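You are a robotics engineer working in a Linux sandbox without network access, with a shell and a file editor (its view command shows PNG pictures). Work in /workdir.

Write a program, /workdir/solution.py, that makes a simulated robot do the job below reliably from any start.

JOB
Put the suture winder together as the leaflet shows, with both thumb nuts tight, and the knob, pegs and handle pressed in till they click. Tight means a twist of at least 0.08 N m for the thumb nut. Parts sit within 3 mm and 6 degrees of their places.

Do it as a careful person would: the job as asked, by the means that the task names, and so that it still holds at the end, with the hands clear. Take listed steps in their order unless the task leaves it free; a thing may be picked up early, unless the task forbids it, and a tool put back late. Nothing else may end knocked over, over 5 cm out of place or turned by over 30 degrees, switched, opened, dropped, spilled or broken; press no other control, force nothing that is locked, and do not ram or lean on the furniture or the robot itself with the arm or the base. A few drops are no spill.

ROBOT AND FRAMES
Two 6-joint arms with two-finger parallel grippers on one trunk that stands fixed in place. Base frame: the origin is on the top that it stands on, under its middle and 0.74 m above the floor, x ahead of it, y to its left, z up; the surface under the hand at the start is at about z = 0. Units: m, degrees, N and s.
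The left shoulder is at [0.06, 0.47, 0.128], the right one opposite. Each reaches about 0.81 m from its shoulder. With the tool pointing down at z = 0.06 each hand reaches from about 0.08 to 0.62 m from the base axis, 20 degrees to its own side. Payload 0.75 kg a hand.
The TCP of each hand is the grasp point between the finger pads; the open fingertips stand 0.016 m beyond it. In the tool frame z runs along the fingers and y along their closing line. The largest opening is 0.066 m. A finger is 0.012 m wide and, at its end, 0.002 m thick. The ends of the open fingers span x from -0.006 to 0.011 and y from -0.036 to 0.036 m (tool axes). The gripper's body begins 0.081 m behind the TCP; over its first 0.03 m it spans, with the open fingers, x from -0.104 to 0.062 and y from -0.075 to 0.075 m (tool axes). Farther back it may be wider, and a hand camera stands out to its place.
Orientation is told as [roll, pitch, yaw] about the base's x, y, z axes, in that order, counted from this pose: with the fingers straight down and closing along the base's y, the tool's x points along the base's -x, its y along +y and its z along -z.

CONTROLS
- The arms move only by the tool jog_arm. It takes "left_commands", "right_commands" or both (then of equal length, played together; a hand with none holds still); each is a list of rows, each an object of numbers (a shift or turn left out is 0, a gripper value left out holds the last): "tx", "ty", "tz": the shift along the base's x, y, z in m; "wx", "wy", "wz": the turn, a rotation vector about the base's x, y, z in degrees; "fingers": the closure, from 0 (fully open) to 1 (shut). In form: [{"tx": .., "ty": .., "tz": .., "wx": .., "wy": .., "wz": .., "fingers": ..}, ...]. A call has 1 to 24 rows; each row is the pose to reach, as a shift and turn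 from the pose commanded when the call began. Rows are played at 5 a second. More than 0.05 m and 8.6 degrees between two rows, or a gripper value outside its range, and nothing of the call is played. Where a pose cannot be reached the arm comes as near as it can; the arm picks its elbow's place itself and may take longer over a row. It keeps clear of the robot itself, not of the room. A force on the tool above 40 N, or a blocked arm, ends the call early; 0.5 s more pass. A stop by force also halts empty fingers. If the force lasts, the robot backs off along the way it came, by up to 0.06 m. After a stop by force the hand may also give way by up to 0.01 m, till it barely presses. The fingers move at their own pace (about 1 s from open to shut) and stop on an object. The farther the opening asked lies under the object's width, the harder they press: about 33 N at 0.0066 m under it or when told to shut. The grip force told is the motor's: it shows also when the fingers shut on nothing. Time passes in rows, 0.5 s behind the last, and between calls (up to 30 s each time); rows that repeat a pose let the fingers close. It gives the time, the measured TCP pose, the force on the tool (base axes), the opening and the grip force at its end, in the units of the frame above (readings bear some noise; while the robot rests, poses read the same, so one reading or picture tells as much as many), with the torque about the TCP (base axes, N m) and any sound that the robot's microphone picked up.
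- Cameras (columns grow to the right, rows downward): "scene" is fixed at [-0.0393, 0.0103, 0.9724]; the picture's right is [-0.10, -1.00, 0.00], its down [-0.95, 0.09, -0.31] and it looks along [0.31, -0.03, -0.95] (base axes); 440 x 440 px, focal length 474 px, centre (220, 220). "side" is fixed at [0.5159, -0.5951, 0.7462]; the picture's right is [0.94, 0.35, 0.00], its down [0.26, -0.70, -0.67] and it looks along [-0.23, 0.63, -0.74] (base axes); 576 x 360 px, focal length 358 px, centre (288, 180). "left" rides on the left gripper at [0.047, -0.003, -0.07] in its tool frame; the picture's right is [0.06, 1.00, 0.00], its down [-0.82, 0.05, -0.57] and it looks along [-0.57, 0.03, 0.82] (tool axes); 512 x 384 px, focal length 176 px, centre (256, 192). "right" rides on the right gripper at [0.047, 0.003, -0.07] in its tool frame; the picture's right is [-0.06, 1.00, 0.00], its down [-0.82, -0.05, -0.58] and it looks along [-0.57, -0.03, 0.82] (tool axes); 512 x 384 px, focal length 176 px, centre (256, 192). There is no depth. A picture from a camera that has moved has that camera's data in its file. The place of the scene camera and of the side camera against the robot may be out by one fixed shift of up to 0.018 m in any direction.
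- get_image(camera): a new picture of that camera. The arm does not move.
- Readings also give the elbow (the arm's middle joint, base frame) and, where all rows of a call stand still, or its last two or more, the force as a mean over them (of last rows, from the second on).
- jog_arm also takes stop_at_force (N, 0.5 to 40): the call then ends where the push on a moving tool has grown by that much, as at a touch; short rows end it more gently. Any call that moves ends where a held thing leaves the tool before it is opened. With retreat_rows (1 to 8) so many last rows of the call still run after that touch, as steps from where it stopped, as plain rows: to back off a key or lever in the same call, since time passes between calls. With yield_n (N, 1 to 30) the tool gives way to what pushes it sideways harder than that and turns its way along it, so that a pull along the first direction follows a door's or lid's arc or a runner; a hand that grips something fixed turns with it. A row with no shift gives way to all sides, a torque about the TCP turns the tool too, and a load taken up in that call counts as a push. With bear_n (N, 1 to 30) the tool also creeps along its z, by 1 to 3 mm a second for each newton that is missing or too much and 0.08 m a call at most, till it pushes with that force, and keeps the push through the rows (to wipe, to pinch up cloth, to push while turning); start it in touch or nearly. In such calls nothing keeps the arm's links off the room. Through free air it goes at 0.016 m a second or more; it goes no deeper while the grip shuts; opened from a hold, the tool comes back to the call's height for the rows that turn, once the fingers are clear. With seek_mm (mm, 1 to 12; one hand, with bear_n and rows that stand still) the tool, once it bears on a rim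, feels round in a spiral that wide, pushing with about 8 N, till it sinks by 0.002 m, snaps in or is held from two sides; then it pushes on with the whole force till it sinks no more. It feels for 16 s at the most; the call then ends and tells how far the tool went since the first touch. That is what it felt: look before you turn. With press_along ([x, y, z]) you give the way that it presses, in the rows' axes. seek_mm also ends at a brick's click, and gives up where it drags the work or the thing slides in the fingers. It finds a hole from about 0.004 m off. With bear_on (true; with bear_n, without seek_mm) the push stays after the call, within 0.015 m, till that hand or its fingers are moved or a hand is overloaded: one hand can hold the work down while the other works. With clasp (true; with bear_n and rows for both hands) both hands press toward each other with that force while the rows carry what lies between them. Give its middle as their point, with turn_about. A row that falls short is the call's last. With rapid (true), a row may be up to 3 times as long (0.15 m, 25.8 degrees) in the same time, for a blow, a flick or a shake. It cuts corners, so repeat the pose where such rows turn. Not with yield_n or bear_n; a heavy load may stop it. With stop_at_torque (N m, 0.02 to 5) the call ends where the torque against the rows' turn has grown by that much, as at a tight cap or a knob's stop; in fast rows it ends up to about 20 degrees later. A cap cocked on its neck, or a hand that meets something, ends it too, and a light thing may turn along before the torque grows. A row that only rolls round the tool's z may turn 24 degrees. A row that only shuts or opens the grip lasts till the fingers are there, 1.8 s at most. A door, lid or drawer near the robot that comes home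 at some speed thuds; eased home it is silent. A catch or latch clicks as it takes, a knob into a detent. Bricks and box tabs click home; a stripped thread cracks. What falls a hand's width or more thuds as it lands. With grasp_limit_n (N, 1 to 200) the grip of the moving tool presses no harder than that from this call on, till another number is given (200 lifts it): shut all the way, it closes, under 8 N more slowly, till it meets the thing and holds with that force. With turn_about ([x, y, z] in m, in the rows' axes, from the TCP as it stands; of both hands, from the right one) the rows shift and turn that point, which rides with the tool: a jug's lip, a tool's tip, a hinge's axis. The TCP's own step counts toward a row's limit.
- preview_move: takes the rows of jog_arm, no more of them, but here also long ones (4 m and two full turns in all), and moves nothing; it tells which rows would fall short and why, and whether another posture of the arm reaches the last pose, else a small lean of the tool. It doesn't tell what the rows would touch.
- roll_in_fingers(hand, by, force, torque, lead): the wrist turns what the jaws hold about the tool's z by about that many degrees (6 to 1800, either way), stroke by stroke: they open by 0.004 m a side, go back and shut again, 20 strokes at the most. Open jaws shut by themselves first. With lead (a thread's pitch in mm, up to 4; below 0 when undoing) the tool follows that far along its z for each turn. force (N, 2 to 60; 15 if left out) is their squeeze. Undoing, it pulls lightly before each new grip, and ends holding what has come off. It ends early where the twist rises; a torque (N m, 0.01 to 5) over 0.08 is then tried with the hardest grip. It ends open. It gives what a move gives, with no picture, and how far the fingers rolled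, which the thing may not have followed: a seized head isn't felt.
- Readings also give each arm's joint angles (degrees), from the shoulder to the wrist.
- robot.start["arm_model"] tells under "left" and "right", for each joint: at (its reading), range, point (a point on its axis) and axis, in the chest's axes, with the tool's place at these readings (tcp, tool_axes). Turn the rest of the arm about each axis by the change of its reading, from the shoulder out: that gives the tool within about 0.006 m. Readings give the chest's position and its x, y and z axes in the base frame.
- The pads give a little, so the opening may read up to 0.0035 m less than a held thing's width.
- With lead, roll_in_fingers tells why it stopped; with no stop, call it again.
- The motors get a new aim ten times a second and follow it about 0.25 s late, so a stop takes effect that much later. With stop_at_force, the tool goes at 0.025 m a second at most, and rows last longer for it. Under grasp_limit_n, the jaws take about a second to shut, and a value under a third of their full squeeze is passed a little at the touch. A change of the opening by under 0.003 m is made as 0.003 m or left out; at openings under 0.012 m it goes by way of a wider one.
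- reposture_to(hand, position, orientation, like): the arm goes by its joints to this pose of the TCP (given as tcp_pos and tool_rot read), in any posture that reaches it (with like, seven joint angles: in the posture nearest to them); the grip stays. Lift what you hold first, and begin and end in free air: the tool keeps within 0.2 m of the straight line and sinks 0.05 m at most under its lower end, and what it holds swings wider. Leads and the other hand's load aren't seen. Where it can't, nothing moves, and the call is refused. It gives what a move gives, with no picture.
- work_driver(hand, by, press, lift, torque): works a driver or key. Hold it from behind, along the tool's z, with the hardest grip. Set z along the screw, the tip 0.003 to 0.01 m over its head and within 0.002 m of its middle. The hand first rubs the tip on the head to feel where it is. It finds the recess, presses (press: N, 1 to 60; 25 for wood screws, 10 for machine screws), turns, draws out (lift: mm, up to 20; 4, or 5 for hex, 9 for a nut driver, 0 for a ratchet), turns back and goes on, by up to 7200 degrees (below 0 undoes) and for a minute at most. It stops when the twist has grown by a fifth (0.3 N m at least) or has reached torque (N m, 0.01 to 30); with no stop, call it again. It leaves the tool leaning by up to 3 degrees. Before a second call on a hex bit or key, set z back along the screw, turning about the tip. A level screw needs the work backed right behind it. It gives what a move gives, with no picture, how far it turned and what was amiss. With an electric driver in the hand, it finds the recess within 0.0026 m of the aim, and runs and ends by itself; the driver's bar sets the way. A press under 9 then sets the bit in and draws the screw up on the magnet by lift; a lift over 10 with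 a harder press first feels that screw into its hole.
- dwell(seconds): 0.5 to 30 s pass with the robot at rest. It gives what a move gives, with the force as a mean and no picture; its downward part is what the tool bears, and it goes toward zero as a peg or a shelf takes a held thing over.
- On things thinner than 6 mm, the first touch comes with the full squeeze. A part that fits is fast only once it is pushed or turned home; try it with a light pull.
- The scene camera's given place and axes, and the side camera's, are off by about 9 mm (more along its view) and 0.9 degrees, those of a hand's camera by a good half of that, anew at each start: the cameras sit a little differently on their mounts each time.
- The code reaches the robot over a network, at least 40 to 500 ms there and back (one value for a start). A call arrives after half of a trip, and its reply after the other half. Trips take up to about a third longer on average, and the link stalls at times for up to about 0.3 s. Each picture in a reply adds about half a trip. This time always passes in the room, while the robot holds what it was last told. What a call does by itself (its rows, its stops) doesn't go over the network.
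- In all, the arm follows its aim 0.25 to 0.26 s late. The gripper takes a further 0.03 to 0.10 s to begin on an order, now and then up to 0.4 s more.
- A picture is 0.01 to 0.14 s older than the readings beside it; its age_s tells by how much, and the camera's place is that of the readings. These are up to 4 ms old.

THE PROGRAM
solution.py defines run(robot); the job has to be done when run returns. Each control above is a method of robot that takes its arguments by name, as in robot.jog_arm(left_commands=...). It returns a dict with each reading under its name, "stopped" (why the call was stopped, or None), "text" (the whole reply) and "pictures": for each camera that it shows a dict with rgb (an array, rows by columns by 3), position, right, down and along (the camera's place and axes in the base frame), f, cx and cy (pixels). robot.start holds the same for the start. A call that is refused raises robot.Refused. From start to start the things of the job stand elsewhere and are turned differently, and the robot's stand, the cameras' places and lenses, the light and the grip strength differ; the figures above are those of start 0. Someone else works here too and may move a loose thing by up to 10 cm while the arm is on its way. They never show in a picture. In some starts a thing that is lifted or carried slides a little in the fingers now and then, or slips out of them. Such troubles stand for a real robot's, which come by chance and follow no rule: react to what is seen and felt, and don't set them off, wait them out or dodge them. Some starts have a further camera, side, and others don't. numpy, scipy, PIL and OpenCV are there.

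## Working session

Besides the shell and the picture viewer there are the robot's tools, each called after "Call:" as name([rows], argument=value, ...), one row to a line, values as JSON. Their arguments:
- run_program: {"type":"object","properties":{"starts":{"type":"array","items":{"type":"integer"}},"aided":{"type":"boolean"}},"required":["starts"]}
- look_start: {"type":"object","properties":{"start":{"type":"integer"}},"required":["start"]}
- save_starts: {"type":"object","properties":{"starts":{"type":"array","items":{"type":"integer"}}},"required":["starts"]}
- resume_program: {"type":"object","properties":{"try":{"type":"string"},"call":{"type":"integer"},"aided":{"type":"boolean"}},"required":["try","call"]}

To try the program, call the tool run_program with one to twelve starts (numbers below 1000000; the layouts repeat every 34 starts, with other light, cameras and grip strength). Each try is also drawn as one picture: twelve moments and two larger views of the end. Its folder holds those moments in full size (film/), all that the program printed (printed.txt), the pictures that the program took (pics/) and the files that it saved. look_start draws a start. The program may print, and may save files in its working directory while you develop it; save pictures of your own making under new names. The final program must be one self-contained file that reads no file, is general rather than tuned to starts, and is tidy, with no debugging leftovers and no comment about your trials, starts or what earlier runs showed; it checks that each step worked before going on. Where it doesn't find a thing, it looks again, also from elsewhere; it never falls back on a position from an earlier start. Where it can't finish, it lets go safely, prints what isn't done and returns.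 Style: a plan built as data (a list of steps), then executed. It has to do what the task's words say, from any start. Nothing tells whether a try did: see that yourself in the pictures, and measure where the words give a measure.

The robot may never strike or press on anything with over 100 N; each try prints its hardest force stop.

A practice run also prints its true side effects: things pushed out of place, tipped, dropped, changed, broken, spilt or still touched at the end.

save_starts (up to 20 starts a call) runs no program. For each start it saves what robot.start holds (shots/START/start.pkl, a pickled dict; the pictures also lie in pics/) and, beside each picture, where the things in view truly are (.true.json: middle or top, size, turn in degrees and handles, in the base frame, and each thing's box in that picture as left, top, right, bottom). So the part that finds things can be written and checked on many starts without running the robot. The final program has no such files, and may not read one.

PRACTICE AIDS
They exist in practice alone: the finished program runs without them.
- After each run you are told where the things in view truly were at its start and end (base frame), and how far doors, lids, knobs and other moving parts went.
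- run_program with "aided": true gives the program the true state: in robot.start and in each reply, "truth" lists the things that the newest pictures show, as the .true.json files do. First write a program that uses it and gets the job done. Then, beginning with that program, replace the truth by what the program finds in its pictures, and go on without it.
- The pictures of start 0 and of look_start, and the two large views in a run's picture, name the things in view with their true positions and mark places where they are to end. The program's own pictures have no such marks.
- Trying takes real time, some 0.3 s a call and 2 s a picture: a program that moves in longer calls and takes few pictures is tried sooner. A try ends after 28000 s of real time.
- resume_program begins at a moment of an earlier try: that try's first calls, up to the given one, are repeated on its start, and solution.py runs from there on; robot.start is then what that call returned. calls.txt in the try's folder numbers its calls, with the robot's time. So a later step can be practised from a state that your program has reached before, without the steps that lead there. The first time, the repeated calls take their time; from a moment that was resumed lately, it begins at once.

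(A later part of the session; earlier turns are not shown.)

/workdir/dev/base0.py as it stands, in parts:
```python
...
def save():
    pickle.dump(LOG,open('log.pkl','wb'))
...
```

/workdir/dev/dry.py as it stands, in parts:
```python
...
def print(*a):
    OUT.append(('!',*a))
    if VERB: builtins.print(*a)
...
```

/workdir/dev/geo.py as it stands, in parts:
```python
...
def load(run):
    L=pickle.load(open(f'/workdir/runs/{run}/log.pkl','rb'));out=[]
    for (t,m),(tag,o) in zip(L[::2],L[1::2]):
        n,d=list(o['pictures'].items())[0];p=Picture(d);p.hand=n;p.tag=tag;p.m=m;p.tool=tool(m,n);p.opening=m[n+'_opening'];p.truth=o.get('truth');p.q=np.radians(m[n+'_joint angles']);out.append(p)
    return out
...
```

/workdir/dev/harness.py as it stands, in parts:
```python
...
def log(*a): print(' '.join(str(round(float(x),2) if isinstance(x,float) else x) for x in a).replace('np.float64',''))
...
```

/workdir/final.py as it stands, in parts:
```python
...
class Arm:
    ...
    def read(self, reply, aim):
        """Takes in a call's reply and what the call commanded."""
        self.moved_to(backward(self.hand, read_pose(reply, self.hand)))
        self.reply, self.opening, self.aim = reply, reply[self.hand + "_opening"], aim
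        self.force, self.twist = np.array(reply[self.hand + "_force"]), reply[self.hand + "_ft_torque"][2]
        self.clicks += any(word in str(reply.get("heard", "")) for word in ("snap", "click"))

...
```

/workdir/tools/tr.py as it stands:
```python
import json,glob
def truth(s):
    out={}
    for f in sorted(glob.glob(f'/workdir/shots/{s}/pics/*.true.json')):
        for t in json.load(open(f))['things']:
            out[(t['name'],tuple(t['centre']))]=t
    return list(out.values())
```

Call:
run_program(starts=[34,35,29,41,52,55,60,38,39,40,42,43], aided=true)

```text
start 34: the program ran to its end; ended at 1027 s after 552 calls; force stops 1, the hardest at 40 N; side effects: none; picture: runs/033_start34/film.png
truly, at the start (base frame, m): winder base middle [0.284, 0.02, 0.04], turned -157.0 degrees; yellow line reel middle [0.413, 0.284, 0.055], turned -42.0 degrees; reel axle middle [0.32, 0.295, 0.022], turned -162.0 degrees; guide roller middle [0.21, 0.256, 0.01], turned 73.0 degrees; winding wheel middle [0.402, -0.301, 0.014], turned -75.0 degrees; crank wheel middle [0.21, -0.365, 0.014], turned -91.0 degrees; axle knob middle [0.333, 0.221, 0.022], turned -171.0 degrees; thumb nut middle [0.139, -0.276, 0.006], turned 112.0 degrees; thumb nut middle [0.406, -0.205, 0.006], turned 65.0 degrees; winding peg middle [0.307, -0.191, 0.038], turned -93.0 degrees; winding peg middle [0.304, -0.236, 0.038], turned -93.0 degrees; crank handle middle [0.226, -0.227, 0.008], turned 171.0 degrees; spool rest middle [0.374, 0.277, 0.017], turned -81.0 degrees; peg block middle [0.304, -0.236, 0.009], turned -93.0 degrees; leaflet middle [0.631, -0.013, 0.133], turned -90.0 degrees
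truly, at the end (base frame, m): winder base middle [0.284, 0.02, 0.04], turned -157.0 degrees; yellow line reel middle [0.373, 0.031, 0.061], turned -169.0 degrees; reel axle middle [0.375, 0.032, 0.066], turned -67.0 degrees; guide roller middle [0.342, 0.107, 0.062], turned 56.0 degrees; winding wheel middle [0.243, 0.04, 0.032], turned -156.0 degrees; crank wheel middle [0.204, -0.027, 0.032], turned -156.0 degrees; axle knob middle [0.348, 0.02, 0.066], turned -66.0 degrees; thumb nut middle [0.204, -0.028, 0.053], turned -110.0 degrees; thumb nut middle [0.243, 0.04, 0.053], turned -79.0 degrees; winding peg middle [0.217, 0.028, 0.053], turned 54.0 degrees; winding peg middle [0.269, 0.052, 0.052], turned 24.0 degrees; crank handle middle [0.181, -0.038, 0.043], turned -149.0 degrees; spool rest middle [0.374, 0.277, 0.017], turned -81.0 degrees; peg block middle [0.303, -0.239, 0.009], turned -93.0 degrees
Mishap with the knob: the knob doesn't click.
calls 552 shots 118 real 694 cpu 57

start 35: the program ran to its end; ended at 965 s after 566 calls; force stops 0; side effects: none; picture: runs/033_start35/film.png
truly, at the start (base frame, m): winder base middle [0.351, 0.006, 0.04], turned -98.0 degrees; yellow line reel middle [0.41, 0.369, 0.055], turned -49.0 degrees; reel axle middle [0.319, 0.392, 0.022], turned -169.0 degrees; guide roller middle [0.217, 0.171, 0.01], turned 59.0 degrees; winding wheel middle [0.122, 0.062, 0.014], turned 81.0 degrees; crank wheel middle [0.046, -0.157, 0.014], turned -132.0 degrees; axle knob middle [0.323, 0.317, 0.022], turned -178.0 degrees; thumb nut middle [0.175, -0.241, 0.006], turned -93.0 degrees; thumb nut middle [0.328, -0.405, 0.006], turned -163.0 degrees; winding peg middle [0.346, -0.204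, 0.038], turned -107.0 degrees; winding peg middle [0.334, -0.247, 0.038], turned -107.0 degrees; crank handle middle [0.156, -0.147, 0.008], turned -154.0 degrees; spool rest middle [0.37, 0.368, 0.017], turned -88.0 degrees; peg block middle [0.333, -0.247, 0.009], turned -107.0 degrees; leaflet middle [0.583, 0.008, 0.133], turned -91.0 degrees
truly, at the end (base frame, m): winder base middle [0.351, 0.006, 0.04], turned -98.0 degrees; yellow line reel middle [0.387, 0.089, 0.061], turned 172.0 degrees; reel axle middle [0.388, 0.091, 0.066], turned 172.0 degrees; guide roller middle [0.306, 0.101, 0.062], turned 122.0 degrees; winding wheel middle [0.312, -0.019, 0.032], turned -100.0 degrees; crank wheel middle [0.351, -0.086, 0.032], turned -96.0 degrees; axle knob middle [0.384, 0.061, 0.066], turned -8.0 degrees; thumb nut middle [0.313, -0.019, 0.053], turned 65.0 degrees; thumb nut middle [0.35, -0.087, 0.053], turned 134.0 degrees; winding peg middle [0.317, 0.009, 0.052], turned -67.0 degrees; winding peg middle [0.308, -0.048, 0.052], turned 100.0 degrees; crank handle middle [0.348, -0.111, 0.043], turned -76.0 degrees; spool rest middle [0.369, 0.368, 0.017], turned -88.0 degrees; peg block middle [0.333, -0.249, 0.009], turned -107.0 degrees
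calls 566 shots 119 real 741 cpu 82

start 29: the program ran to its end; ended at 1073 s after 608 calls; force stops 0; side effects: none; picture: runs/033_start29/film.png
truly, at the start (base frame, m): winder base middle [0.271, -0.034, 0.04], turned 100.0 degrees; yellow line reel middle [0.436, 0.278, 0.055], turned -79.0 degrees; reel axle middle [0.368, 0.342, 0.022], turned 161.0 degrees; guide roller middle [0.176, 0.276, 0.01], turned -39.0 degrees; winding wheel middle [0.453, -0.187, 0.014], turned 144.0 degrees; crank wheel middle [0.503, -0.427, 0.014], turned -52.0 degrees; axle knob middle [0.335, 0.276, 0.022], turned 152.0 degrees; thumb nut middle [0.409, -0.38, 0.006], turned -67.0 degrees; thumb nut middle [0.376, -0.283, 0.006], turned 52.0 degrees; winding peg middle [0.298, -0.284, 0.038], turned -86.0 degrees; winding peg middle [0.301, -0.329, 0.038], turned -86.0 degrees; crank handle middle [0.21, -0.309, 0.008], turned -123.0 degrees; spool rest middle [0.401, 0.296, 0.017], turned -118.0 degrees; peg block middle [0.301, -0.329, 0.009], turned -86.0 degrees; leaflet middle [0.632, -0.038, 0.133], turned -90.0 degrees
truly, at the end (base frame, m): winder base middle [0.271, -0.034, 0.04], turned 100.0 degrees; yellow line reel middle [0.26, -0.124, 0.061], turned -170.0 degrees; reel axle middle [0.262, -0.126, 0.066], turned -170.0 degrees; guide roller middle [0.344, -0.111, 0.062], turned 111.0 degrees; winding wheel middle [0.3, 0.001, 0.032], turned -81.0 degrees; crank wheel middle [0.243, 0.054, 0.032], turned 100.0 degrees; axle knob middle [0.256, -0.097, 0.066], turned 10.0 degrees; thumb nut middle [0.3, 0.002, 0.053], turned -153.0 degrees; thumb nut middle [0.243, 0.055, 0.053], turned 153.0 degrees; winding peg middle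 [0.295, 0.03, 0.052], turned -11.0 degrees; winding peg middle [0.305, -0.028, 0.052], turned 118.0 degrees; crank handle middle [0.239, 0.079, 0.043], turned -89.0 degrees; peg block middle [0.299, -0.329, 0.009], turned -86.0 degrees; spool rest middle [0.402, 0.296, 0.017], turned -118.0 degrees
calls 608 shots 130 real 741 cpu 76

start 41: the program ran to its end; ended at 1108 s after 611 calls; force stops 0; side effects: none; picture: runs/033_start41/film.png
truly, at the start (base frame, m): winder base middle [0.233, 0.009, 0.04], turned 169.0 degrees; yellow line reel middle [0.291, 0.284, 0.055], turned -31.0 degrees; reel axle middle [0.198, 0.277, 0.022], turned -151.0 degrees; guide roller middle [0.424, -0.024, 0.01], turned -88.0 degrees; winding wheel middle [0.564, -0.346, 0.014], turned 60.0 degrees; crank wheel middle [0.385, -0.425, 0.014], turned 135.0 degrees; axle knob middle [0.225, 0.207, 0.022], turned -160.0 degrees; thumb nut middle [0.275, -0.21, 0.006], turned 160.0 degrees; thumb nut middle [0.287, -0.159, 0.006], turned -104.0 degrees; winding peg middle [0.369, -0.172, 0.038], turned -79.0 degrees; winding peg middle [0.377, -0.216, 0.038], turned -79.0 degrees; crank handle middle [0.207, -0.279, 0.008], turned -136.0 degrees; spool rest middle [0.254, 0.27, 0.017], turned -70.0 degrees; peg block middle [0.377, -0.216, 0.009], turned -79.0 degrees; leaflet middle [0.611, -0.026, 0.133], turned -95.0 degrees
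truly, at the end (base frame, m): winder base middle [0.233, 0.009, 0.04], turned 169.0 degrees; yellow line reel middle [0.313, -0.033, 0.061], turned -101.0 degrees; reel axle middle [0.315, -0.032, 0.066], turned -101.0 degrees; guide roller middle [0.33, 0.049, 0.062], turned -109.0 degrees; winding wheel middle [0.21, 0.049, 0.032], turned -13.0 degrees; crank wheel middle [0.141, 0.015, 0.032], turned 169.0 degrees; axle knob middle [0.286, -0.027, 0.066], turned -101.0 degrees; thumb nut middle [0.21, 0.049, 0.053], turned 0.0 degrees; thumb nut middle [0.14, 0.015, 0.053], turned 148.0 degrees; winding peg middle [0.182, 0.056, 0.052], turned 10.0 degrees; crank handle middle [0.116, 0.02, 0.043], turned 2.0 degrees; spool rest middle [0.252, 0.27, 0.017], turned -69.0 degrees; peg block middle [0.376, -0.216, 0.009], turned -79.0 degrees
Mishap with the second peg: the second peg sticks.
calls 611 shots 120 real 784 cpu 60

start 52: the program ran to its end; ended at 940 s after 545 calls; force stops 0; side effects: none; picture: runs/033_start52/film.png
truly, at the start (base frame, m): winder base middle [0.403, 0.019, 0.04], turned -90.0 degrees; yellow line reel middle [0.438, 0.305, 0.055], turned -57.0 degrees; reel axle middle [0.35, 0.339, 0.022], turned -177.0 degrees; guide roller middle [0.259, -0.154, 0.01], turned 6.0 degrees; winding wheel middle [0.54, -0.347, 0.014], turned 87.0 degrees; crank wheel middle [0.048, -0.129, 0.014], turned -96.0 degrees; axle knob middle [0.345, 0.265, 0.022], turned 174.0 degrees; thumb nut middle [0.318, -0.174, 0.006], turned 31.0 degrees; thumb nut middle [0.406, -0.392, 0.006], turned -11.0 degrees; winding peg middle [0.341, -0.273, 0.038], turned -106.0 degrees; winding peg middle [0.329, -0.317, 0.038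], turned -106.0 degrees; crank handle middle [0.455, -0.258, 0.008], turned -108.0 degrees; peg block middle [0.329, -0.317, 0.009], turned -106.0 degrees; spool rest middle [0.398, 0.309, 0.017], turned -95.0 degrees; leaflet middle [0.621, -0.035, 0.133], turned -92.0 degrees
truly, at the end (base frame, m): winder base middle [0.403, 0.019, 0.04], turned -90.0 degrees; yellow line reel middle [0.429, 0.106, 0.061], turned 0.0 degrees; reel axle middle [0.428, 0.108, 0.066], turned 0.0 degrees; guide roller middle [0.345, 0.107, 0.062], turned 106.0 degrees; winding wheel middle [0.367, -0.011, 0.032], turned 89.0 degrees; crank wheel middle [0.414, -0.073, 0.032], turned -88.0 degrees; axle knob middle [0.428, 0.078, 0.066], turned 0.0 degrees; thumb nut middle [0.367, -0.011, 0.053], turned -136.0 degrees; thumb nut middle [0.414, -0.074, 0.053], turned -75.0 degrees; winding peg middle [0.367, -0.04, 0.052], turned 130.0 degrees; winding peg middle [0.368, 0.018, 0.052], turned -131.0 degrees; crank handle middle [0.415, -0.098, 0.043], turned -80.0 degrees; peg block middle [0.328, -0.316, 0.009], turned -107.0 degrees; spool rest middle [0.398, 0.309, 0.017], turned -95.0 degrees
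calls 545 shots 119 real 656 cpu 59

start 55: the program ran to its end; ended at 985 s after 584 calls; force stops 0; side effects: none; picture: runs/033_start55/film.png
truly, at the start (base frame, m): winder base middle [0.368, 0.005, 0.04], turned -93.0 degrees; yellow line reel middle [0.361, 0.275, 0.055], turned -68.0 degrees; reel axle middle [0.282, 0.326, 0.022], turned 172.0 degrees; guide roller middle [0.105, 0.059, 0.01], turned 71.0 degrees; winding wheel middle [0.14, -0.232, 0.014], turned -41.0 degrees; crank wheel middle [0.392, -0.304, 0.014], turned 96.0 degrees; axle knob middle [0.262, 0.254, 0.022], turned 163.0 degrees; thumb nut middle [0.193, 0.12, 0.006], turned 113.0 degrees; thumb nut middle [0.216, 0.027, 0.006], turned -87.0 degrees; winding peg middle [0.287, -0.194, 0.038], turned -101.0 degrees; winding peg middle [0.278, -0.238, 0.038], turned -101.0 degrees; crank handle middle [0.259, -0.422, 0.008], turned -123.0 degrees; spool rest middle [0.323, 0.286, 0.017], turned -107.0 degrees; peg block middle [0.278, -0.238, 0.009], turned -101.0 degrees; leaflet middle [0.575, 0.007, 0.133], turned -89.0 degrees
truly, at the end (base frame, m): winder base middle [0.368, 0.005, 0.04], turned -93.0 degrees; yellow line reel middle [0.399, 0.091, 0.061], turned -3.0 degrees; reel axle middle [0.398, 0.093, 0.066], turned -3.0 degrees; guide roller middle [0.315, 0.095, 0.062], turned -72.0 degrees; winding wheel middle [0.332, -0.023, 0.032], turned 89.0 degrees; crank wheel middle [0.376, -0.087, 0.032], turned -92.0 degrees; axle knob middle [0.396, 0.063, 0.066], turned 177.0 degrees; thumb nut middle [0.332, -0.023, 0.053], turned -15.0 degrees; thumb nut middle [0.376, -0.088, 0.053], turned 36.0 degrees; winding peg middle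 [0.331, -0.051, 0.052], turned -76.0 degrees; winding peg middle [0.333, 0.006, 0.052], turned -80.0 degrees; crank handle middle [0.375, -0.112, 0.043], turned -71.0 degrees; spool rest middle [0.322, 0.287, 0.017], turned -107.0 degrees; peg block middle [0.277, -0.241, 0.009], turned -101.0 degrees
Mishap with the crank wheel: the crank wheel isn't where it was seen.
Mishap with the second nut: the second nut isn't where it was seen.
calls 584 shots 128 real 692 cpu 87

start 60: the program ran to its end; ended at 1338 s after 688 calls; force stops 0; side effects: none; picture: runs/033_start60/film.png
truly, at the start (base frame, m): winder base middle [0.412, -0.048, 0.04], turned 86.0 degrees; yellow line reel middle [0.422, 0.292, 0.055], turned -86.0 degrees; reel axle middle [0.363, 0.365, 0.022], turned 154.0 degrees; guide roller middle [0.235, -0.052, 0.01], turned -63.0 degrees; winding wheel middle [0.235, -0.202, 0.014], turned 154.0 degrees; crank wheel middle [0.442, -0.479, 0.014], turned 33.0 degrees; axle knob middle [0.321, 0.303, 0.022], turned 145.0 degrees; thumb nut middle [0.429, -0.251, 0.006], turned -91.0 degrees; thumb nut middle [0.551, -0.266, 0.006], turned -145.0 degrees; winding peg middle [0.339, -0.244, 0.038], turned -73.0 degrees; winding peg middle [0.353, -0.287, 0.038], turned -73.0 degrees; crank handle middle [0.174, -0.035, 0.008], turned -53.0 degrees; spool rest middle [0.389, 0.315, 0.017], turned -125.0 degrees; peg block middle [0.353, -0.287, 0.009], turned -73.0 degrees; leaflet middle [0.632, -0.015, 0.133], turned -90.0 degrees
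truly, at the end (base frame, m): winder base middle [0.412, -0.048, 0.04], turned 86.0 degrees; yellow line reel middle [0.382, -0.133, 0.061], turned -4.0 degrees; reel axle middle [0.381, -0.135, 0.066], turned -4.0 degrees; guide roller middle [0.464, -0.14, 0.062], turned -47.0 degrees; winding wheel middle [0.449, -0.021, 0.032], turned -94.0 degrees; crank wheel middle [0.407, 0.045, 0.032], turned 88.0 degrees; axle knob middle [0.383, -0.105, 0.066], turned -4.0 degrees; thumb nut middle [0.449, -0.02, 0.053], turned 162.0 degrees; thumb nut middle [0.407, 0.045, 0.053], turned -176.0 degrees; winding peg middle [0.45, 0.008, 0.052], turned 138.0 degrees; winding peg middle [0.447, -0.05, 0.052], turned -130.0 degrees; crank handle middle [0.408, 0.07, 0.043], turned 87.0 degrees; peg block middle [0.352, -0.287, 0.009], turned -73.0 degrees; spool rest middle [0.389, 0.315, 0.017], turned -125.0 degrees
calls 688 shots 124 real 793 cpu 61

start 38: the program ran to its end; ended at 992 s after 577 calls; force stops 0; side effects: none; picture: runs/033_start38/film.png
truly, at the start (base frame, m): winder base middle [0.406, -0.024, 0.04], turned -101.0 degrees; yellow line reel middle [0.433, 0.325, 0.055], turned -43.0 degrees; reel axle middle [0.341, 0.338, 0.022], turned -163.0 degrees; guide roller middle [0.211, -0.061, 0.01], turned -115.0 degrees; winding wheel middle [0.47, -0.319, 0.014], turned 48.0 degrees; crank wheel middle [0.183, -0.142, 0.014], turned 73.0 degrees; axle knob middle [0.352, 0.264, 0.022], turned -172.0 degrees; thumb nut middle [0.193, -0.279, 0.006], turned 41.0 degrees; thumb nut middle [0.143, 0.025, 0.006], turned 125.0 degrees; winding peg middle [0.316, -0.267, 0.038], turned -91.0 degrees; winding peg middle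 [0.315, -0.312, 0.038], turned -91.0 degrees; crank handle middle [0.247, -0.307, 0.008], turned 131.0 degrees; peg block middle [0.315, -0.312, 0.009], turned -91.0 degrees; spool rest middle [0.394, 0.32, 0.017], turned -82.0 degrees; leaflet middle [0.632, -0.015, 0.133], turned -90.0 degrees
truly, at the end (base frame, m): winder base middle [0.406, -0.024, 0.04], turned -101.0 degrees; yellow line reel middle [0.448, 0.057, 0.061], turned -11.0 degrees; reel axle middle [0.447, 0.059, 0.066], turned -11.0 degrees; guide roller middle [0.366, 0.073, 0.062], turned -95.0 degrees; winding wheel middle [0.366, -0.046, 0.032], turned -99.0 degrees; crank wheel middle [0.4, -0.116, 0.032], turned -102.0 degrees; axle knob middle [0.442, 0.03, 0.066], turned -11.0 degrees; thumb nut middle [0.366, -0.047, 0.053], turned -133.0 degrees; thumb nut middle [0.4, -0.117, 0.053], turned 35.0 degrees; winding peg middle [0.361, -0.074, 0.053], turned -51.0 degrees; winding peg middle [0.37, -0.018, 0.052], turned -90.0 degrees; crank handle middle [0.395, -0.141, 0.043], turned -62.0 degrees; peg block middle [0.314, -0.311, 0.009], turned -89.0 degrees; spool rest middle [0.394, 0.32, 0.017], turned -82.0 degrees
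calls 577 shots 128 real 690 cpu 84

start 39: the program ran to its end; ended at 1088 s after 644 calls; force stops 0; side effects: none; picture: runs/033_start39/film.png
truly, at the start (base frame, m): winder base middle [0.255, -0.032, 0.04], turned 102.0 degrees; yellow line reel middle [0.286, 0.266, 0.055], turned -33.0 degrees; reel axle middle [0.193, 0.262, 0.022], turned -153.0 degrees; guide roller middle [0.406, 0.091, 0.01], turned 26.0 degrees; winding wheel middle [0.448, -0.04, 0.014], turned -171.0 degrees; crank wheel middle [0.428, -0.44, 0.014], turned -161.0 degrees; axle knob middle [0.218, 0.192, 0.022], turned -162.0 degrees; thumb nut middle [0.157, -0.249, 0.006], turned 17.0 degrees; thumb nut middle [0.573, -0.257, 0.006], turned 37.0 degrees; winding peg middle [0.429, -0.26, 0.038], turned -70.0 degrees; winding peg middle [0.444, -0.303, 0.038], turned -70.0 degrees; crank handle middle [0.268, -0.295, 0.008], turned -64.0 degrees; spool rest middle [0.248, 0.254, 0.017], turned -72.0 degrees; peg block middle [0.444, -0.303, 0.009], turned -70.0 degrees; leaflet middle [0.632, -0.015, 0.133], turned -90.0 degrees
truly, at the end (base frame, m): winder base middle [0.255, -0.032, 0.04], turned 102.0 degrees; yellow line reel middle [0.249, -0.123, 0.061], turned -168.0 degrees; reel axle middle [0.25, -0.125, 0.066], turned -168.0 degrees; guide roller middle [0.331, -0.106, 0.062], turned 88.0 degrees; winding wheel middle [0.283, 0.004, 0.032], turned -78.0 degrees; crank wheel middle [0.224, 0.055, 0.032], turned 100.0 degrees; axle knob middle [0.244, -0.096, 0.066], turned -168.0 degrees; thumb nut middle [0.283, 0.005, 0.053], turned 124.0 degrees; thumb nut middle [0.224, 0.055, 0.053], turned 84.0 degrees; winding peg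 middle [0.277, 0.033, 0.052], turned -8.0 degrees; winding peg middle [0.289, -0.024, 0.052], turned 109.0 degrees; crank handle middle [0.22, 0.08, 0.043], turned 130.0 degrees; spool rest middle [0.25, 0.254, 0.017], turned -71.0 degrees; peg block middle [0.446, -0.303, 0.009], turned -71.0 degrees
Mishap with the first nut: the fingers slid off the first nut.
calls 644 shots 139 real 745 cpu 87

start 40: the program ran to its end; ended at 1066 s after 572 calls; force stops 0; side effects: none; picture: runs/033_start40/film.png
truly, at the start (base frame, m): winder base middle [0.35, -0.018, 0.04], turned -73.0 degrees; yellow line reel middle [0.399, 0.28, 0.055], turned -66.0 degrees; reel axle middle [0.319, 0.328, 0.022], turned 174.0 degrees; guide roller middle [0.18, 0.187, 0.01], turned 55.0 degrees; winding wheel middle [0.104, -0.022, 0.014], turned -177.0 degrees; crank wheel middle [0.07, -0.235, 0.014], turned -145.0 degrees; axle knob middle [0.301, 0.255, 0.022], turned 165.0 degrees; thumb nut middle [0.517, -0.293, 0.006], turned -159.0 degrees; thumb nut middle [0.461, -0.466, 0.006], turned 48.0 degrees; winding peg middle [0.363, -0.246, 0.038], turned -98.0 degrees; winding peg middle [0.356, -0.291, 0.038], turned -98.0 degrees; crank handle middle [0.204, -0.278, 0.008], turned 142.0 degrees; spool rest middle [0.361, 0.29, 0.017], turned -105.0 degrees; peg block middle [0.356, -0.291, 0.009], turned -98.0 degrees; leaflet middle [0.611, -0.029, 0.133], turned -90.0 degrees
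truly, at the end (base frame, m): winder base middle [0.35, -0.018, 0.04], turned -73.0 degrees; yellow line reel middle [0.347, 0.073, 0.061], turned -163.0 degrees; reel axle middle [0.348, 0.075, 0.066], turned -164.0 degrees; guide roller middle [0.269, 0.049, 0.062], turned 143.0 degrees; winding wheel middle [0.325, -0.057, 0.032], turned 106.0 degrees; crank wheel middle [0.387, -0.104, 0.032], turned -73.0 degrees; axle knob middle [0.356, 0.047, 0.066], turned 16.0 degrees; thumb nut middle [0.387, -0.103, 0.053], turned 22.0 degrees; thumb nut middle [0.325, -0.057, 0.053], turned -28.0 degrees; winding peg middle [0.316, -0.029, 0.053], turned -20.0 degrees; winding peg middle [0.333, -0.085, 0.052], turned -76.0 degrees; crank handle middle [0.394, -0.128, 0.043], turned -64.0 degrees; peg block middle [0.357, -0.292, 0.009], turned -99.0 degrees; spool rest middle [0.361, 0.291, 0.017], turned -104.0 degrees
calls 572 shots 126 real 724 cpu 83

start 42: the program ran to its end; ended at 6176 s after 2653 calls; force stops 2, the hardest at 43 N; side effects: none; picture: runs/033_start42/film.png
truly, at the start (base frame, m): winder base middle [0.366, -0.032, 0.04], turned -89.0 degrees; yellow line reel middle [0.387, 0.235, 0.055], turned -62.0 degrees; reel axle middle [0.304, 0.278, 0.022], turned 178.0 degrees; guide roller middle [0.494, -0.061, 0.01], turned -45.0 degrees; winding wheel middle [0.441, -0.246, 0.014], turned -90.0 degrees; crank wheel middle [0.335, -0.284, 0.014], turned -68.0 degrees; axle knob middle [0.291, 0.204, 0.022], turned 169.0 degrees; thumb nut middle [0.148, -0.068, 0.006], turned -96.0 degrees; thumb nut middle [0.224, -0.106, 0.006], turned 72.0 degrees; winding peg middle [0.235, -0.216, 0.038], turned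 -102.0 degrees; winding peg middle [0.226, -0.26, 0.038], turned -102.0 degrees; crank handle middle [0.556, -0.414, 0.008], turned -30.0 degrees; peg block middle [0.226, -0.26, 0.009], turned -102.0 degrees; spool rest middle [0.348, 0.243, 0.017], turned -101.0 degrees; leaflet middle [0.633, -0.068, 0.133], turned -91.0 degrees
truly, at the end (base frame, m): winder base middle [0.366, -0.032, 0.04], turned -89.0 degrees; yellow line reel middle [0.387, 0.235, 0.055], turned -62.0 degrees; reel axle middle [0.304, 0.278, 0.022], turned 178.0 degrees; guide roller middle [0.494, -0.061, 0.01], turned -45.0 degrees; winding wheel middle [0.441, -0.239, 0.014], turned -87.0 degrees; crank wheel middle [0.335, -0.284, 0.014], turned -68.0 degrees; axle knob middle [0.291, 0.204, 0.022], turned 169.0 degrees; thumb nut middle [0.148, -0.068, 0.006], turned -96.0 degrees; thumb nut middle [0.224, -0.106, 0.006], turned 72.0 degrees; winding peg middle [0.079, -0.101, 0.003], turned -150.0 degrees; winding peg middle [0.151, -0.115, 0.004], turned 22.0 degrees; crank handle middle [0.556, -0.414, 0.008], turned -30.0 degrees; peg block middle [0.229, -0.254, 0.009], turned -103.0 degrees; spool rest middle [0.348, 0.243, 0.017], turned -101.0 degrees
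re is no free way for the right arm.
Mishap with the second nut: the second nut is nowhere to be seen.
Mishap with the second nut: the second nut is nowhere to be seen.
Mishap with the second nut: the second nut is nowhere to be seen.
Giving (dev goes on): the second nut won't go into its place
Mishap with the second nut: no hand has room to turn the second nut.
Mishap with the second nut: the base is nowhere to be seen.
Mishap with the second nut: the base is nowhere to be seen.
Mishap with the second nut: the base is nowhere to be seen.
Giving (dev goes on): the second nut won't get tight
Mishap with the handle: the handle is nowhere to be seen.
Mishap with the handle: the handle is nowhere to be seen.
Mishap with the handle: the handle is nowhere to be seen.
Mishap with the handle: the handle is nowhere to be seen.
Mishap with the handle: the handle is nowhere to be seen.
Giving (dev goes on): the handle won't go into its place
Mishap with the first peg: there is no free way for the right arm.
Mishap with the first peg: there is no free way for the right arm.
Mishap with the first peg: the robot refused jog_arm (row 1 steps farther than a row can; nothing moved).
Mishap with the first peg: no hand can take the first peg from where it lies to its place.
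Mishap with the first peg: no hand can take the first peg from where it lies to its place.
Giving (dev goes on): the first peg won't go into its place
Mishap with the second peg: the robot refused jog_arm (row 1 steps farther than a row can; nothing moved).
Skipping a view: there is no free way for the right arm.
Skipping a view: there is no free way for the right arm.
Skipping a view: there is no free way for the right arm.
Skipping a view: there is no free way for the right arm.
Skipping a view: there is no free way for the right arm.
Skipping a view: there is no free way for the right arm.
Skipping a view: there is no free way for the right arm.
Skipping a view: there is no free way for the right arm.
Skipping a view: there is no free way for the right arm.
Skipping a view: there is no free way for the right arm.
Skipping a view: there is no free way for the right arm.
Mishap with the second peg: the second peg sticks.
Mishap with the second peg: the base is nowhere to be seen.
Mishap with the second peg: there is no free way for the right arm.
Mishap with the second peg: the base is nowhere to be seen.
Giving (dev goes on): the second peg won't go into its place
calls 2653 shots 958 real 3080 cpu 975

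start 43: the program ran to its end; ended at 1194 s after 581 calls; force stops 0; side effects: none; picture: runs/033_start43/film.png
truly, at the start (base frame, m): winder base middle [0.31, 0.021, 0.04], turned -11.0 degrees; yellow line reel middle [0.431, 0.291, 0.055], turned -73.0 degrees; reel axle middle [0.356, 0.348, 0.022], turned 167.0 degrees; guide roller middle [0.112, 0.085, 0.01], turned 49.0 degrees; winding wheel middle [0.396, -0.191, 0.014], turned 148.0 degrees; crank wheel middle [0.398, -0.405, 0.014], turned 94.0 degrees; axle knob middle [0.33, 0.278, 0.022], turned 158.0 degrees; thumb nut middle [0.193, -0.17, 0.006], turned -1.0 degrees; thumb nut middle [0.287, -0.131, 0.006], turned 35.0 degrees; winding peg middle [0.267, -0.23, 0.038], turned -105.0 degrees; winding peg middle [0.255, -0.274, 0.038], turned -105.0 degrees; crank handle middle [0.032, -0.163, 0.008], turned 119.0 degrees; peg block middle [0.255, -0.274, 0.009], turned -105.0 degrees; spool rest middle [0.394, 0.306, 0.017], turned -112.0 degrees; leaflet middle [0.629, -0.021, 0.133], turned -89.0 degrees
truly, at the end (base frame, m): winder base middle [0.311, 0.022, 0.04], turned -12.0 degrees; yellow line reel middle [0.23, 0.063, 0.061], turned -102.0 degrees; reel axle middle [0.228, 0.064, 0.066], turned -102.0 degrees; guide roller middle [0.212, -0.017, 0.062], turned -142.0 degrees; winding wheel middle [0.333, -0.019, 0.032], turned -11.0 degrees; crank wheel middle [0.403, 0.015, 0.032], turned -9.0 degrees; axle knob middle [0.257, 0.058, 0.066], turned -102.0 degrees; thumb nut middle [0.333, -0.018, 0.053], turned -105.0 degrees; thumb nut middle [0.403, 0.015, 0.053], turned -65.0 degrees; winding peg middle [0.305, -0.013, 0.052], turned 19.0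 degrees; winding peg middle [0.362, -0.024, 0.052], turned 157.0 degrees; crank handle middle [0.428, 0.011, 0.043], turned -76.0 degrees; peg block middle [0.253, -0.276, 0.009], turned -105.0 degrees; spool rest middle [0.393, 0.306, 0.017], turned -111.0 degrees
calls 581 shots 116 real 741 cpu 55
```

```bash
cd /workdir; head -60 runs/033_start42/dev.txt | cut -c1-200; echo; sed -n '/== mount second peg/,$p' runs/033_start41/dev.txt | cut -c1-220
```

```text
find base 10 [(1.65,[356,-50,40]),(1.54,[359,-45,40]),(1.11,[356,-46,40])]
  twins [1.63, 1.08]
find leaflet 10 [(0.77,[638,-289,132]),(0.72,[461,-208,132]),(0.7,[513,-141,132])]
find leaflet 20 [(0.77,[638,-289,132]),(0.72,[461,-208,132]),(0.7,[513,-141,132])]
find leaflet 20 [(0.77,[458,-139,132]),(0.74,[457,-203,132]),(0.69,[660,-23,132])]
find rest 20 [(2.48,[352,245,17]),(2.01,[352,246,17]),(1.94,[352,245,17])]
  twins [2.48, 1.89, 1.94, 2.01]
find block 20 [(2.32,[235,-262,9]),(2.26,[234,-258,9]),(2.09,[236,-245,9])]
find reel 20 [(1.38,[389,239,54]),(1.06,[389,238,54]),(0.23,[416,230,54])]
find axle 20 [(1.73,[307,280,22]),(1.34,[307,279,19]),(0.74,[333,315,19])]
find knob 20 [(1.99,[294,207,21])]
  twins [1.69, 1.57]
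find roller 20 [(1.44,[500,-56,10]),(1.14,[500,-56,12]),(1.04,[500,-57,12])]
find winding wheel 20 [(1.48,[449,-243,14]),(0.48,[-79,-368,14]),(0.14,[573,-249,14])]
find crank wheel 20 [(1.68,[343,-281,14])]
find first nut 20 [(1.02,[231,-103,6]),(1.0,[230,-104,11]),(0.92,[231,-105,11])]
find second nut 20 [(1.01,[155,-67,6]),(0.49,[428,222,16]),(0.35,[380,231,99])]
find handle 20 [(1.28,[565,-410,8]),(1.27,[564,-410,8]),(0.97,[569,-404,8])]
  twins [1.22, 0.93]
find first peg 20 [(1.23,[242,-213,38]),(0.91,[234,-257,38]),(0.28,[222,-301,38])]
find second peg 20 [(0.98,[234,-257,38]),(0.28,[222,-301,38])]
The leaflet hasn't been seen yet.
find first peg 1 [(1.38,[234,-256,38]),(1.3,[243,-212,38]),(1.22,[243,-211,38])]
find second peg 1 [(1.4,[244,-215,38]),(0.32,[222,-307,38])]
== mount reel call 57 shot 21 t 145 real 199
find rest 0 []
find reel 0 []
find rest 0 []
find reel 0 []
find rest 10 [(2.08,[356,250,17])]
  twins [1.8, 1.74, 1.77, 1.77]
find reel 10 [(1.3,[390,242,54]),(1.17,[390,239,54]),(0.13,[-216,-210,44])]
find rest 20 [(2.18,[353,248,17])]
  twins [1.88, 1.84, 1.84, 1.86]
find reel 20 [(1.3,[391,240,54]),(1.29,[391,240,54]),(1.04,[389,240,54])]
Mishap with the reel: the reel is nowhere to be seen.
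find rest 0 []
find reel 0 []
find rest 0 []
find reel 0 []
find rest 10 [(2.09,[351,247,16])]
  twins [1.79, 1.75, 1.72, 1.79]
find reel 10 [(1.33,[391,240,54]),(1.3,[392,240,54]),(0.38,[395,62,66])]
find rest 20 [(2.18,[351,248,16])]
  twins [1.85, 1.84, 1.85, 1.86]
find reel 20 [(1.06,[389,240,54]),(0.37,[399,62,66]),(0.36,[346,214,54])]
find reel 1 [(1.26,[392,235,54]),(0.96,[391,234,54]),(0.43,[394,55,66])]
   seated? [ -5.14 154.03] 168.09
   plan inf None 
Mishap with the reel: no hand can take the reel from where it lies to its place.
find rest 0 []
find reel 0 []
find rest 0 []
find reel 0 []
find rest 10 [(2.06,[353,249,16])]
  twins [1.76, 1.79, 1.71, 1.74]
find reel 10 [(1.28,[389,238,54]),(1.26,[388,239,54]),(0.37,[396,58,95])]
find rest 20 [(2.18,[351,247,16])]
  twins [1.88, 1.82, 1.85, 1.86]
find reel 20 [(1.29,[392,238,54]),(1.28,[390,239,54]),(1.01,[388,240,54])]

== mount second peg call 546 shot 104 t 977 real 699
   holes -3.0
find second peg 1 [(1.39,[368,-172,38]),(1.38,[368,-172,38]),(0.42,[387,-265,38])]
   plan 0.37 right 
   shifted base ((0.32), (0.7)) [ 0.35  0.41  0.59  0.04  1.06 -1.47]
   reach ((0.48), (0.47)) ['base', 'block']
   reach ((0.51), (0.5)) ['block']
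   closed 5.5 32.8
   in hand ((0.38), (0.4)) [-0.31  0.   -0.31  0.    0.    0.  ] ['base', 'block']
   in hand ((0.39), (0.47)) [-0.31  0.   -0.31  0.    0.    0.  ] ['base', 'rest']
   in hand ((0.44), (0.46)) [-0.31  0.   -0.31  0.    0.    0.  ] ['base', 'rest']
   feed short 9.9 off 1.4 F [1. 2. 5.] op 5.5 
   feed short 9.4 off 1.6 F [ 3.  8. 11.] op 5.5 
   feed short 9.5 off 1.0 F [ 6. 15.  3.] op 5.5 
   feed short 9.2 off 1.1 F [ -4. -12.   5.] op 5.5 
   feed short 9.2 off 1.6 F [ -5. -16.   5.] op 5.5 
   in hand ((0.5), (0.52)) [-0.29  0.1  -0.03 -0.19 -0.29 -0.  ] ['base', 'rest']
   >> time: 1051.8
   seek short 8.4 off 1.3 F [ 0.  1. -1.] op 5.5 
   in hand ((0.43), (0.46)) [-0.29  0.1  -0.03 -0.19 -0.29 -0.  ] ['base', 'rest']
Mishap with the second peg: the second peg sticks.
   holes -9.0
   in hand ((0.6), (0.64)) [ 0.63  0.28 -0.56 -0.39  2.96  0.01] ['base']
   in hand ((0.7), (0.72)) [ 0.57  0.34 -0.43 -0.46  3.07  0.01] ['base']
   feed short 6.4 off 0.2 F [ -3. -10.  -2.] op 5.5 
   feed short 4.1 off 0.7 F [2. 4. 6.] op 5.5 
   feed short 2.7 off 0.7 F [3. 8. 7.] op 5.5 
   feed short 2.6 off 0.6 F [3. 7. 7.] op 5.5 
   feed short 2.4 off 0.5 F [ 0. -0.  7.] op 5.5 
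   press 4 4 short 2.4 off 0.6 F [-2. -7.  5.] op 5.5 
   press 8 4 short 1.7 off 0.7 F [-1. -5.  7.] op 5.5 
   press 12 4 short -1.1 off 0.8 F [4. 8. 9.] op 5.5 
   press 16 5 short -2.9 off 0.2 F [-1. -4.  9.] op 5.5 
   in hand ((0.44), (0.46)) [ 0.58  0.34 -0.43 -0.46  3.07  0.01] ['base']
   square up 6.11
   seated? [-0.82  1.03] 0.33
Done: mount the second peg.
calls 611 shots 120 real 784 cpu 60
```

View /workdir/runs/033_start41/film.png

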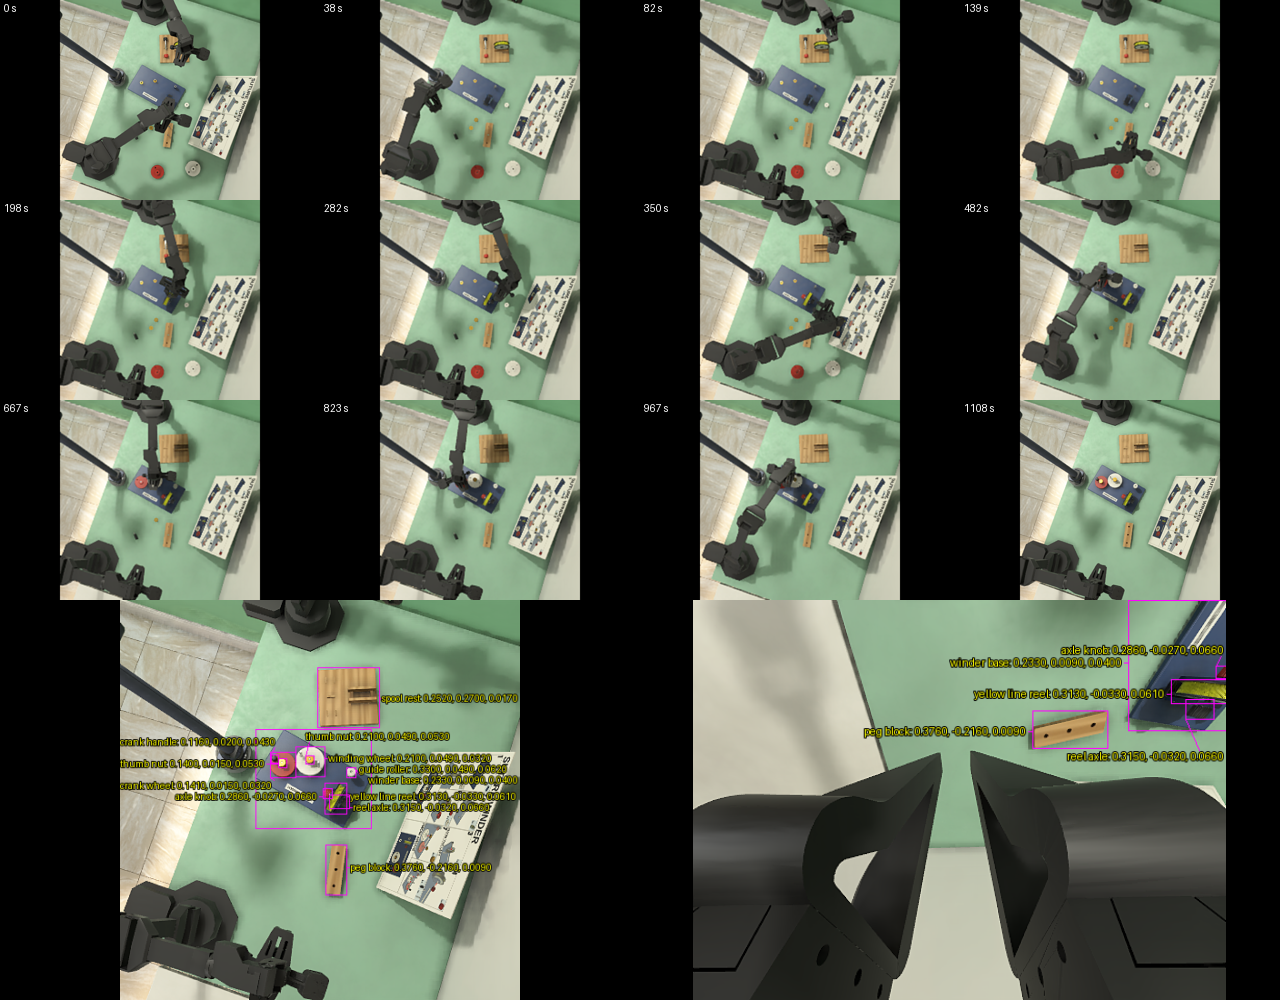

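```bash
cd /workdir; cat dev/show.py | head -40; cat tools/sheet.py; cat > tmp/v.py <<'E'
exec(open('/workdir/dev/lib.py').read()); exec(open('/workdir/dev/harness.py').read())
L=pickle.load(open('runs/033_start41/log.pkl','rb'))
for n,tag,k,a,o in L['calls'][-14:]:
    if k=='get_image': print(n,[(t['name'],t['centre']) for t in o['truth'] if 'peg' in t['name']])
L=pickle.load(open('runs/033_start42/log.pkl','rb'))
L['shots']=L['shots'][:40];L['calls']=L['calls'][:200];L['moves']=[]
pickle.dump(L,open('runs/033_start42/log.pkl','wb'))
from PIL import Image
ims=[s[2] for s in L['shots'][:20]]
Image.fromarray(np.vstack([np.hstack([cv2.resize(i,(384,288)) for i in ims[k:k+5]]) for k in range(0,20,5)])).save('tmp/a.png')
E
python3 tmp/v.py | cut -c1-220
```

```text
# usage: show.py run 'tag:thing:half:index,...' -> tmp/a.png
exec(open('/workdir/dev/lib.py').read());exec(open('/workdir/dev/harness.py').read())
L=pickle.load(open(f'/workdir/runs/{sys.argv[1]}/log.pkl','rb'));ims=[];lab=[];S=L['shots']
if len(sys.argv)<3: print([(i,e[0],e[1][0]) for i,e in enumerate(S)]);sys.exit()
for spec in sys.argv[2].split(','):
    i,name,half,*raw=spec.split(':');half=int(half);w,sh=old_shot(S[int(i)]);t=w.things[name];r=w.outline_fit(sh,t)
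    c=sh.picture.project(carry(inverse(sh.frame()),t.middle())).astype(int).clip(half,[512-half,384-half]) if half<192 else np.array([256,192]);z=int(np.ceil(180/half))
    B=w.bodies(sh);im=draw(sh.picture,B,z,(c[0]-half,c[1]-half,c[0]+half,c[1]+half),[(SHAPES['table'],None)] if raw==['r'] else B if raw==['a'] else [(t.shape,inverse(sh.frame())@t.frame())])
    ims.append(cv2.resize(im,(360,360),interpolation=cv2.INTER_AREA));lab.append(f'{i} {name} '+(f'{r.share:.2f} {r.points}' if r else 'none'))
sheet(ims,'/workdir/tmp/a.png',min(4,len(ims)),lab)
import pickle,numpy as np,cv2,sys
from PIL import Image
def sheet(ims,out,cols=4,labels=None):
    ims=[i.copy() for i in ims]
    if labels is not None:
        for i,l in zip(ims,labels): cv2.putText(i,str(l),(3,16),0,0.55,(255,0,255),2)
    while len(ims)%cols: ims.append(np.zeros_like(ims[0]))
    Image.fromarray(np.vstack([np.hstack(ims[i:i+cols]) for i in range(0,len(ims),cols)])).save(out)
606 [('winding peg', [0.237, 0.041, 0.051]), ('winding peg', [0.184, 0.058, 0.053]), ('peg block', [0.376, -0.216, 0.009])]
610 [('winding peg', [0.238, 0.043, 0.052]), ('winding peg', [0.182, 0.056, 0.052]), ('peg block', [0.376, -0.216, 0.009])]
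```

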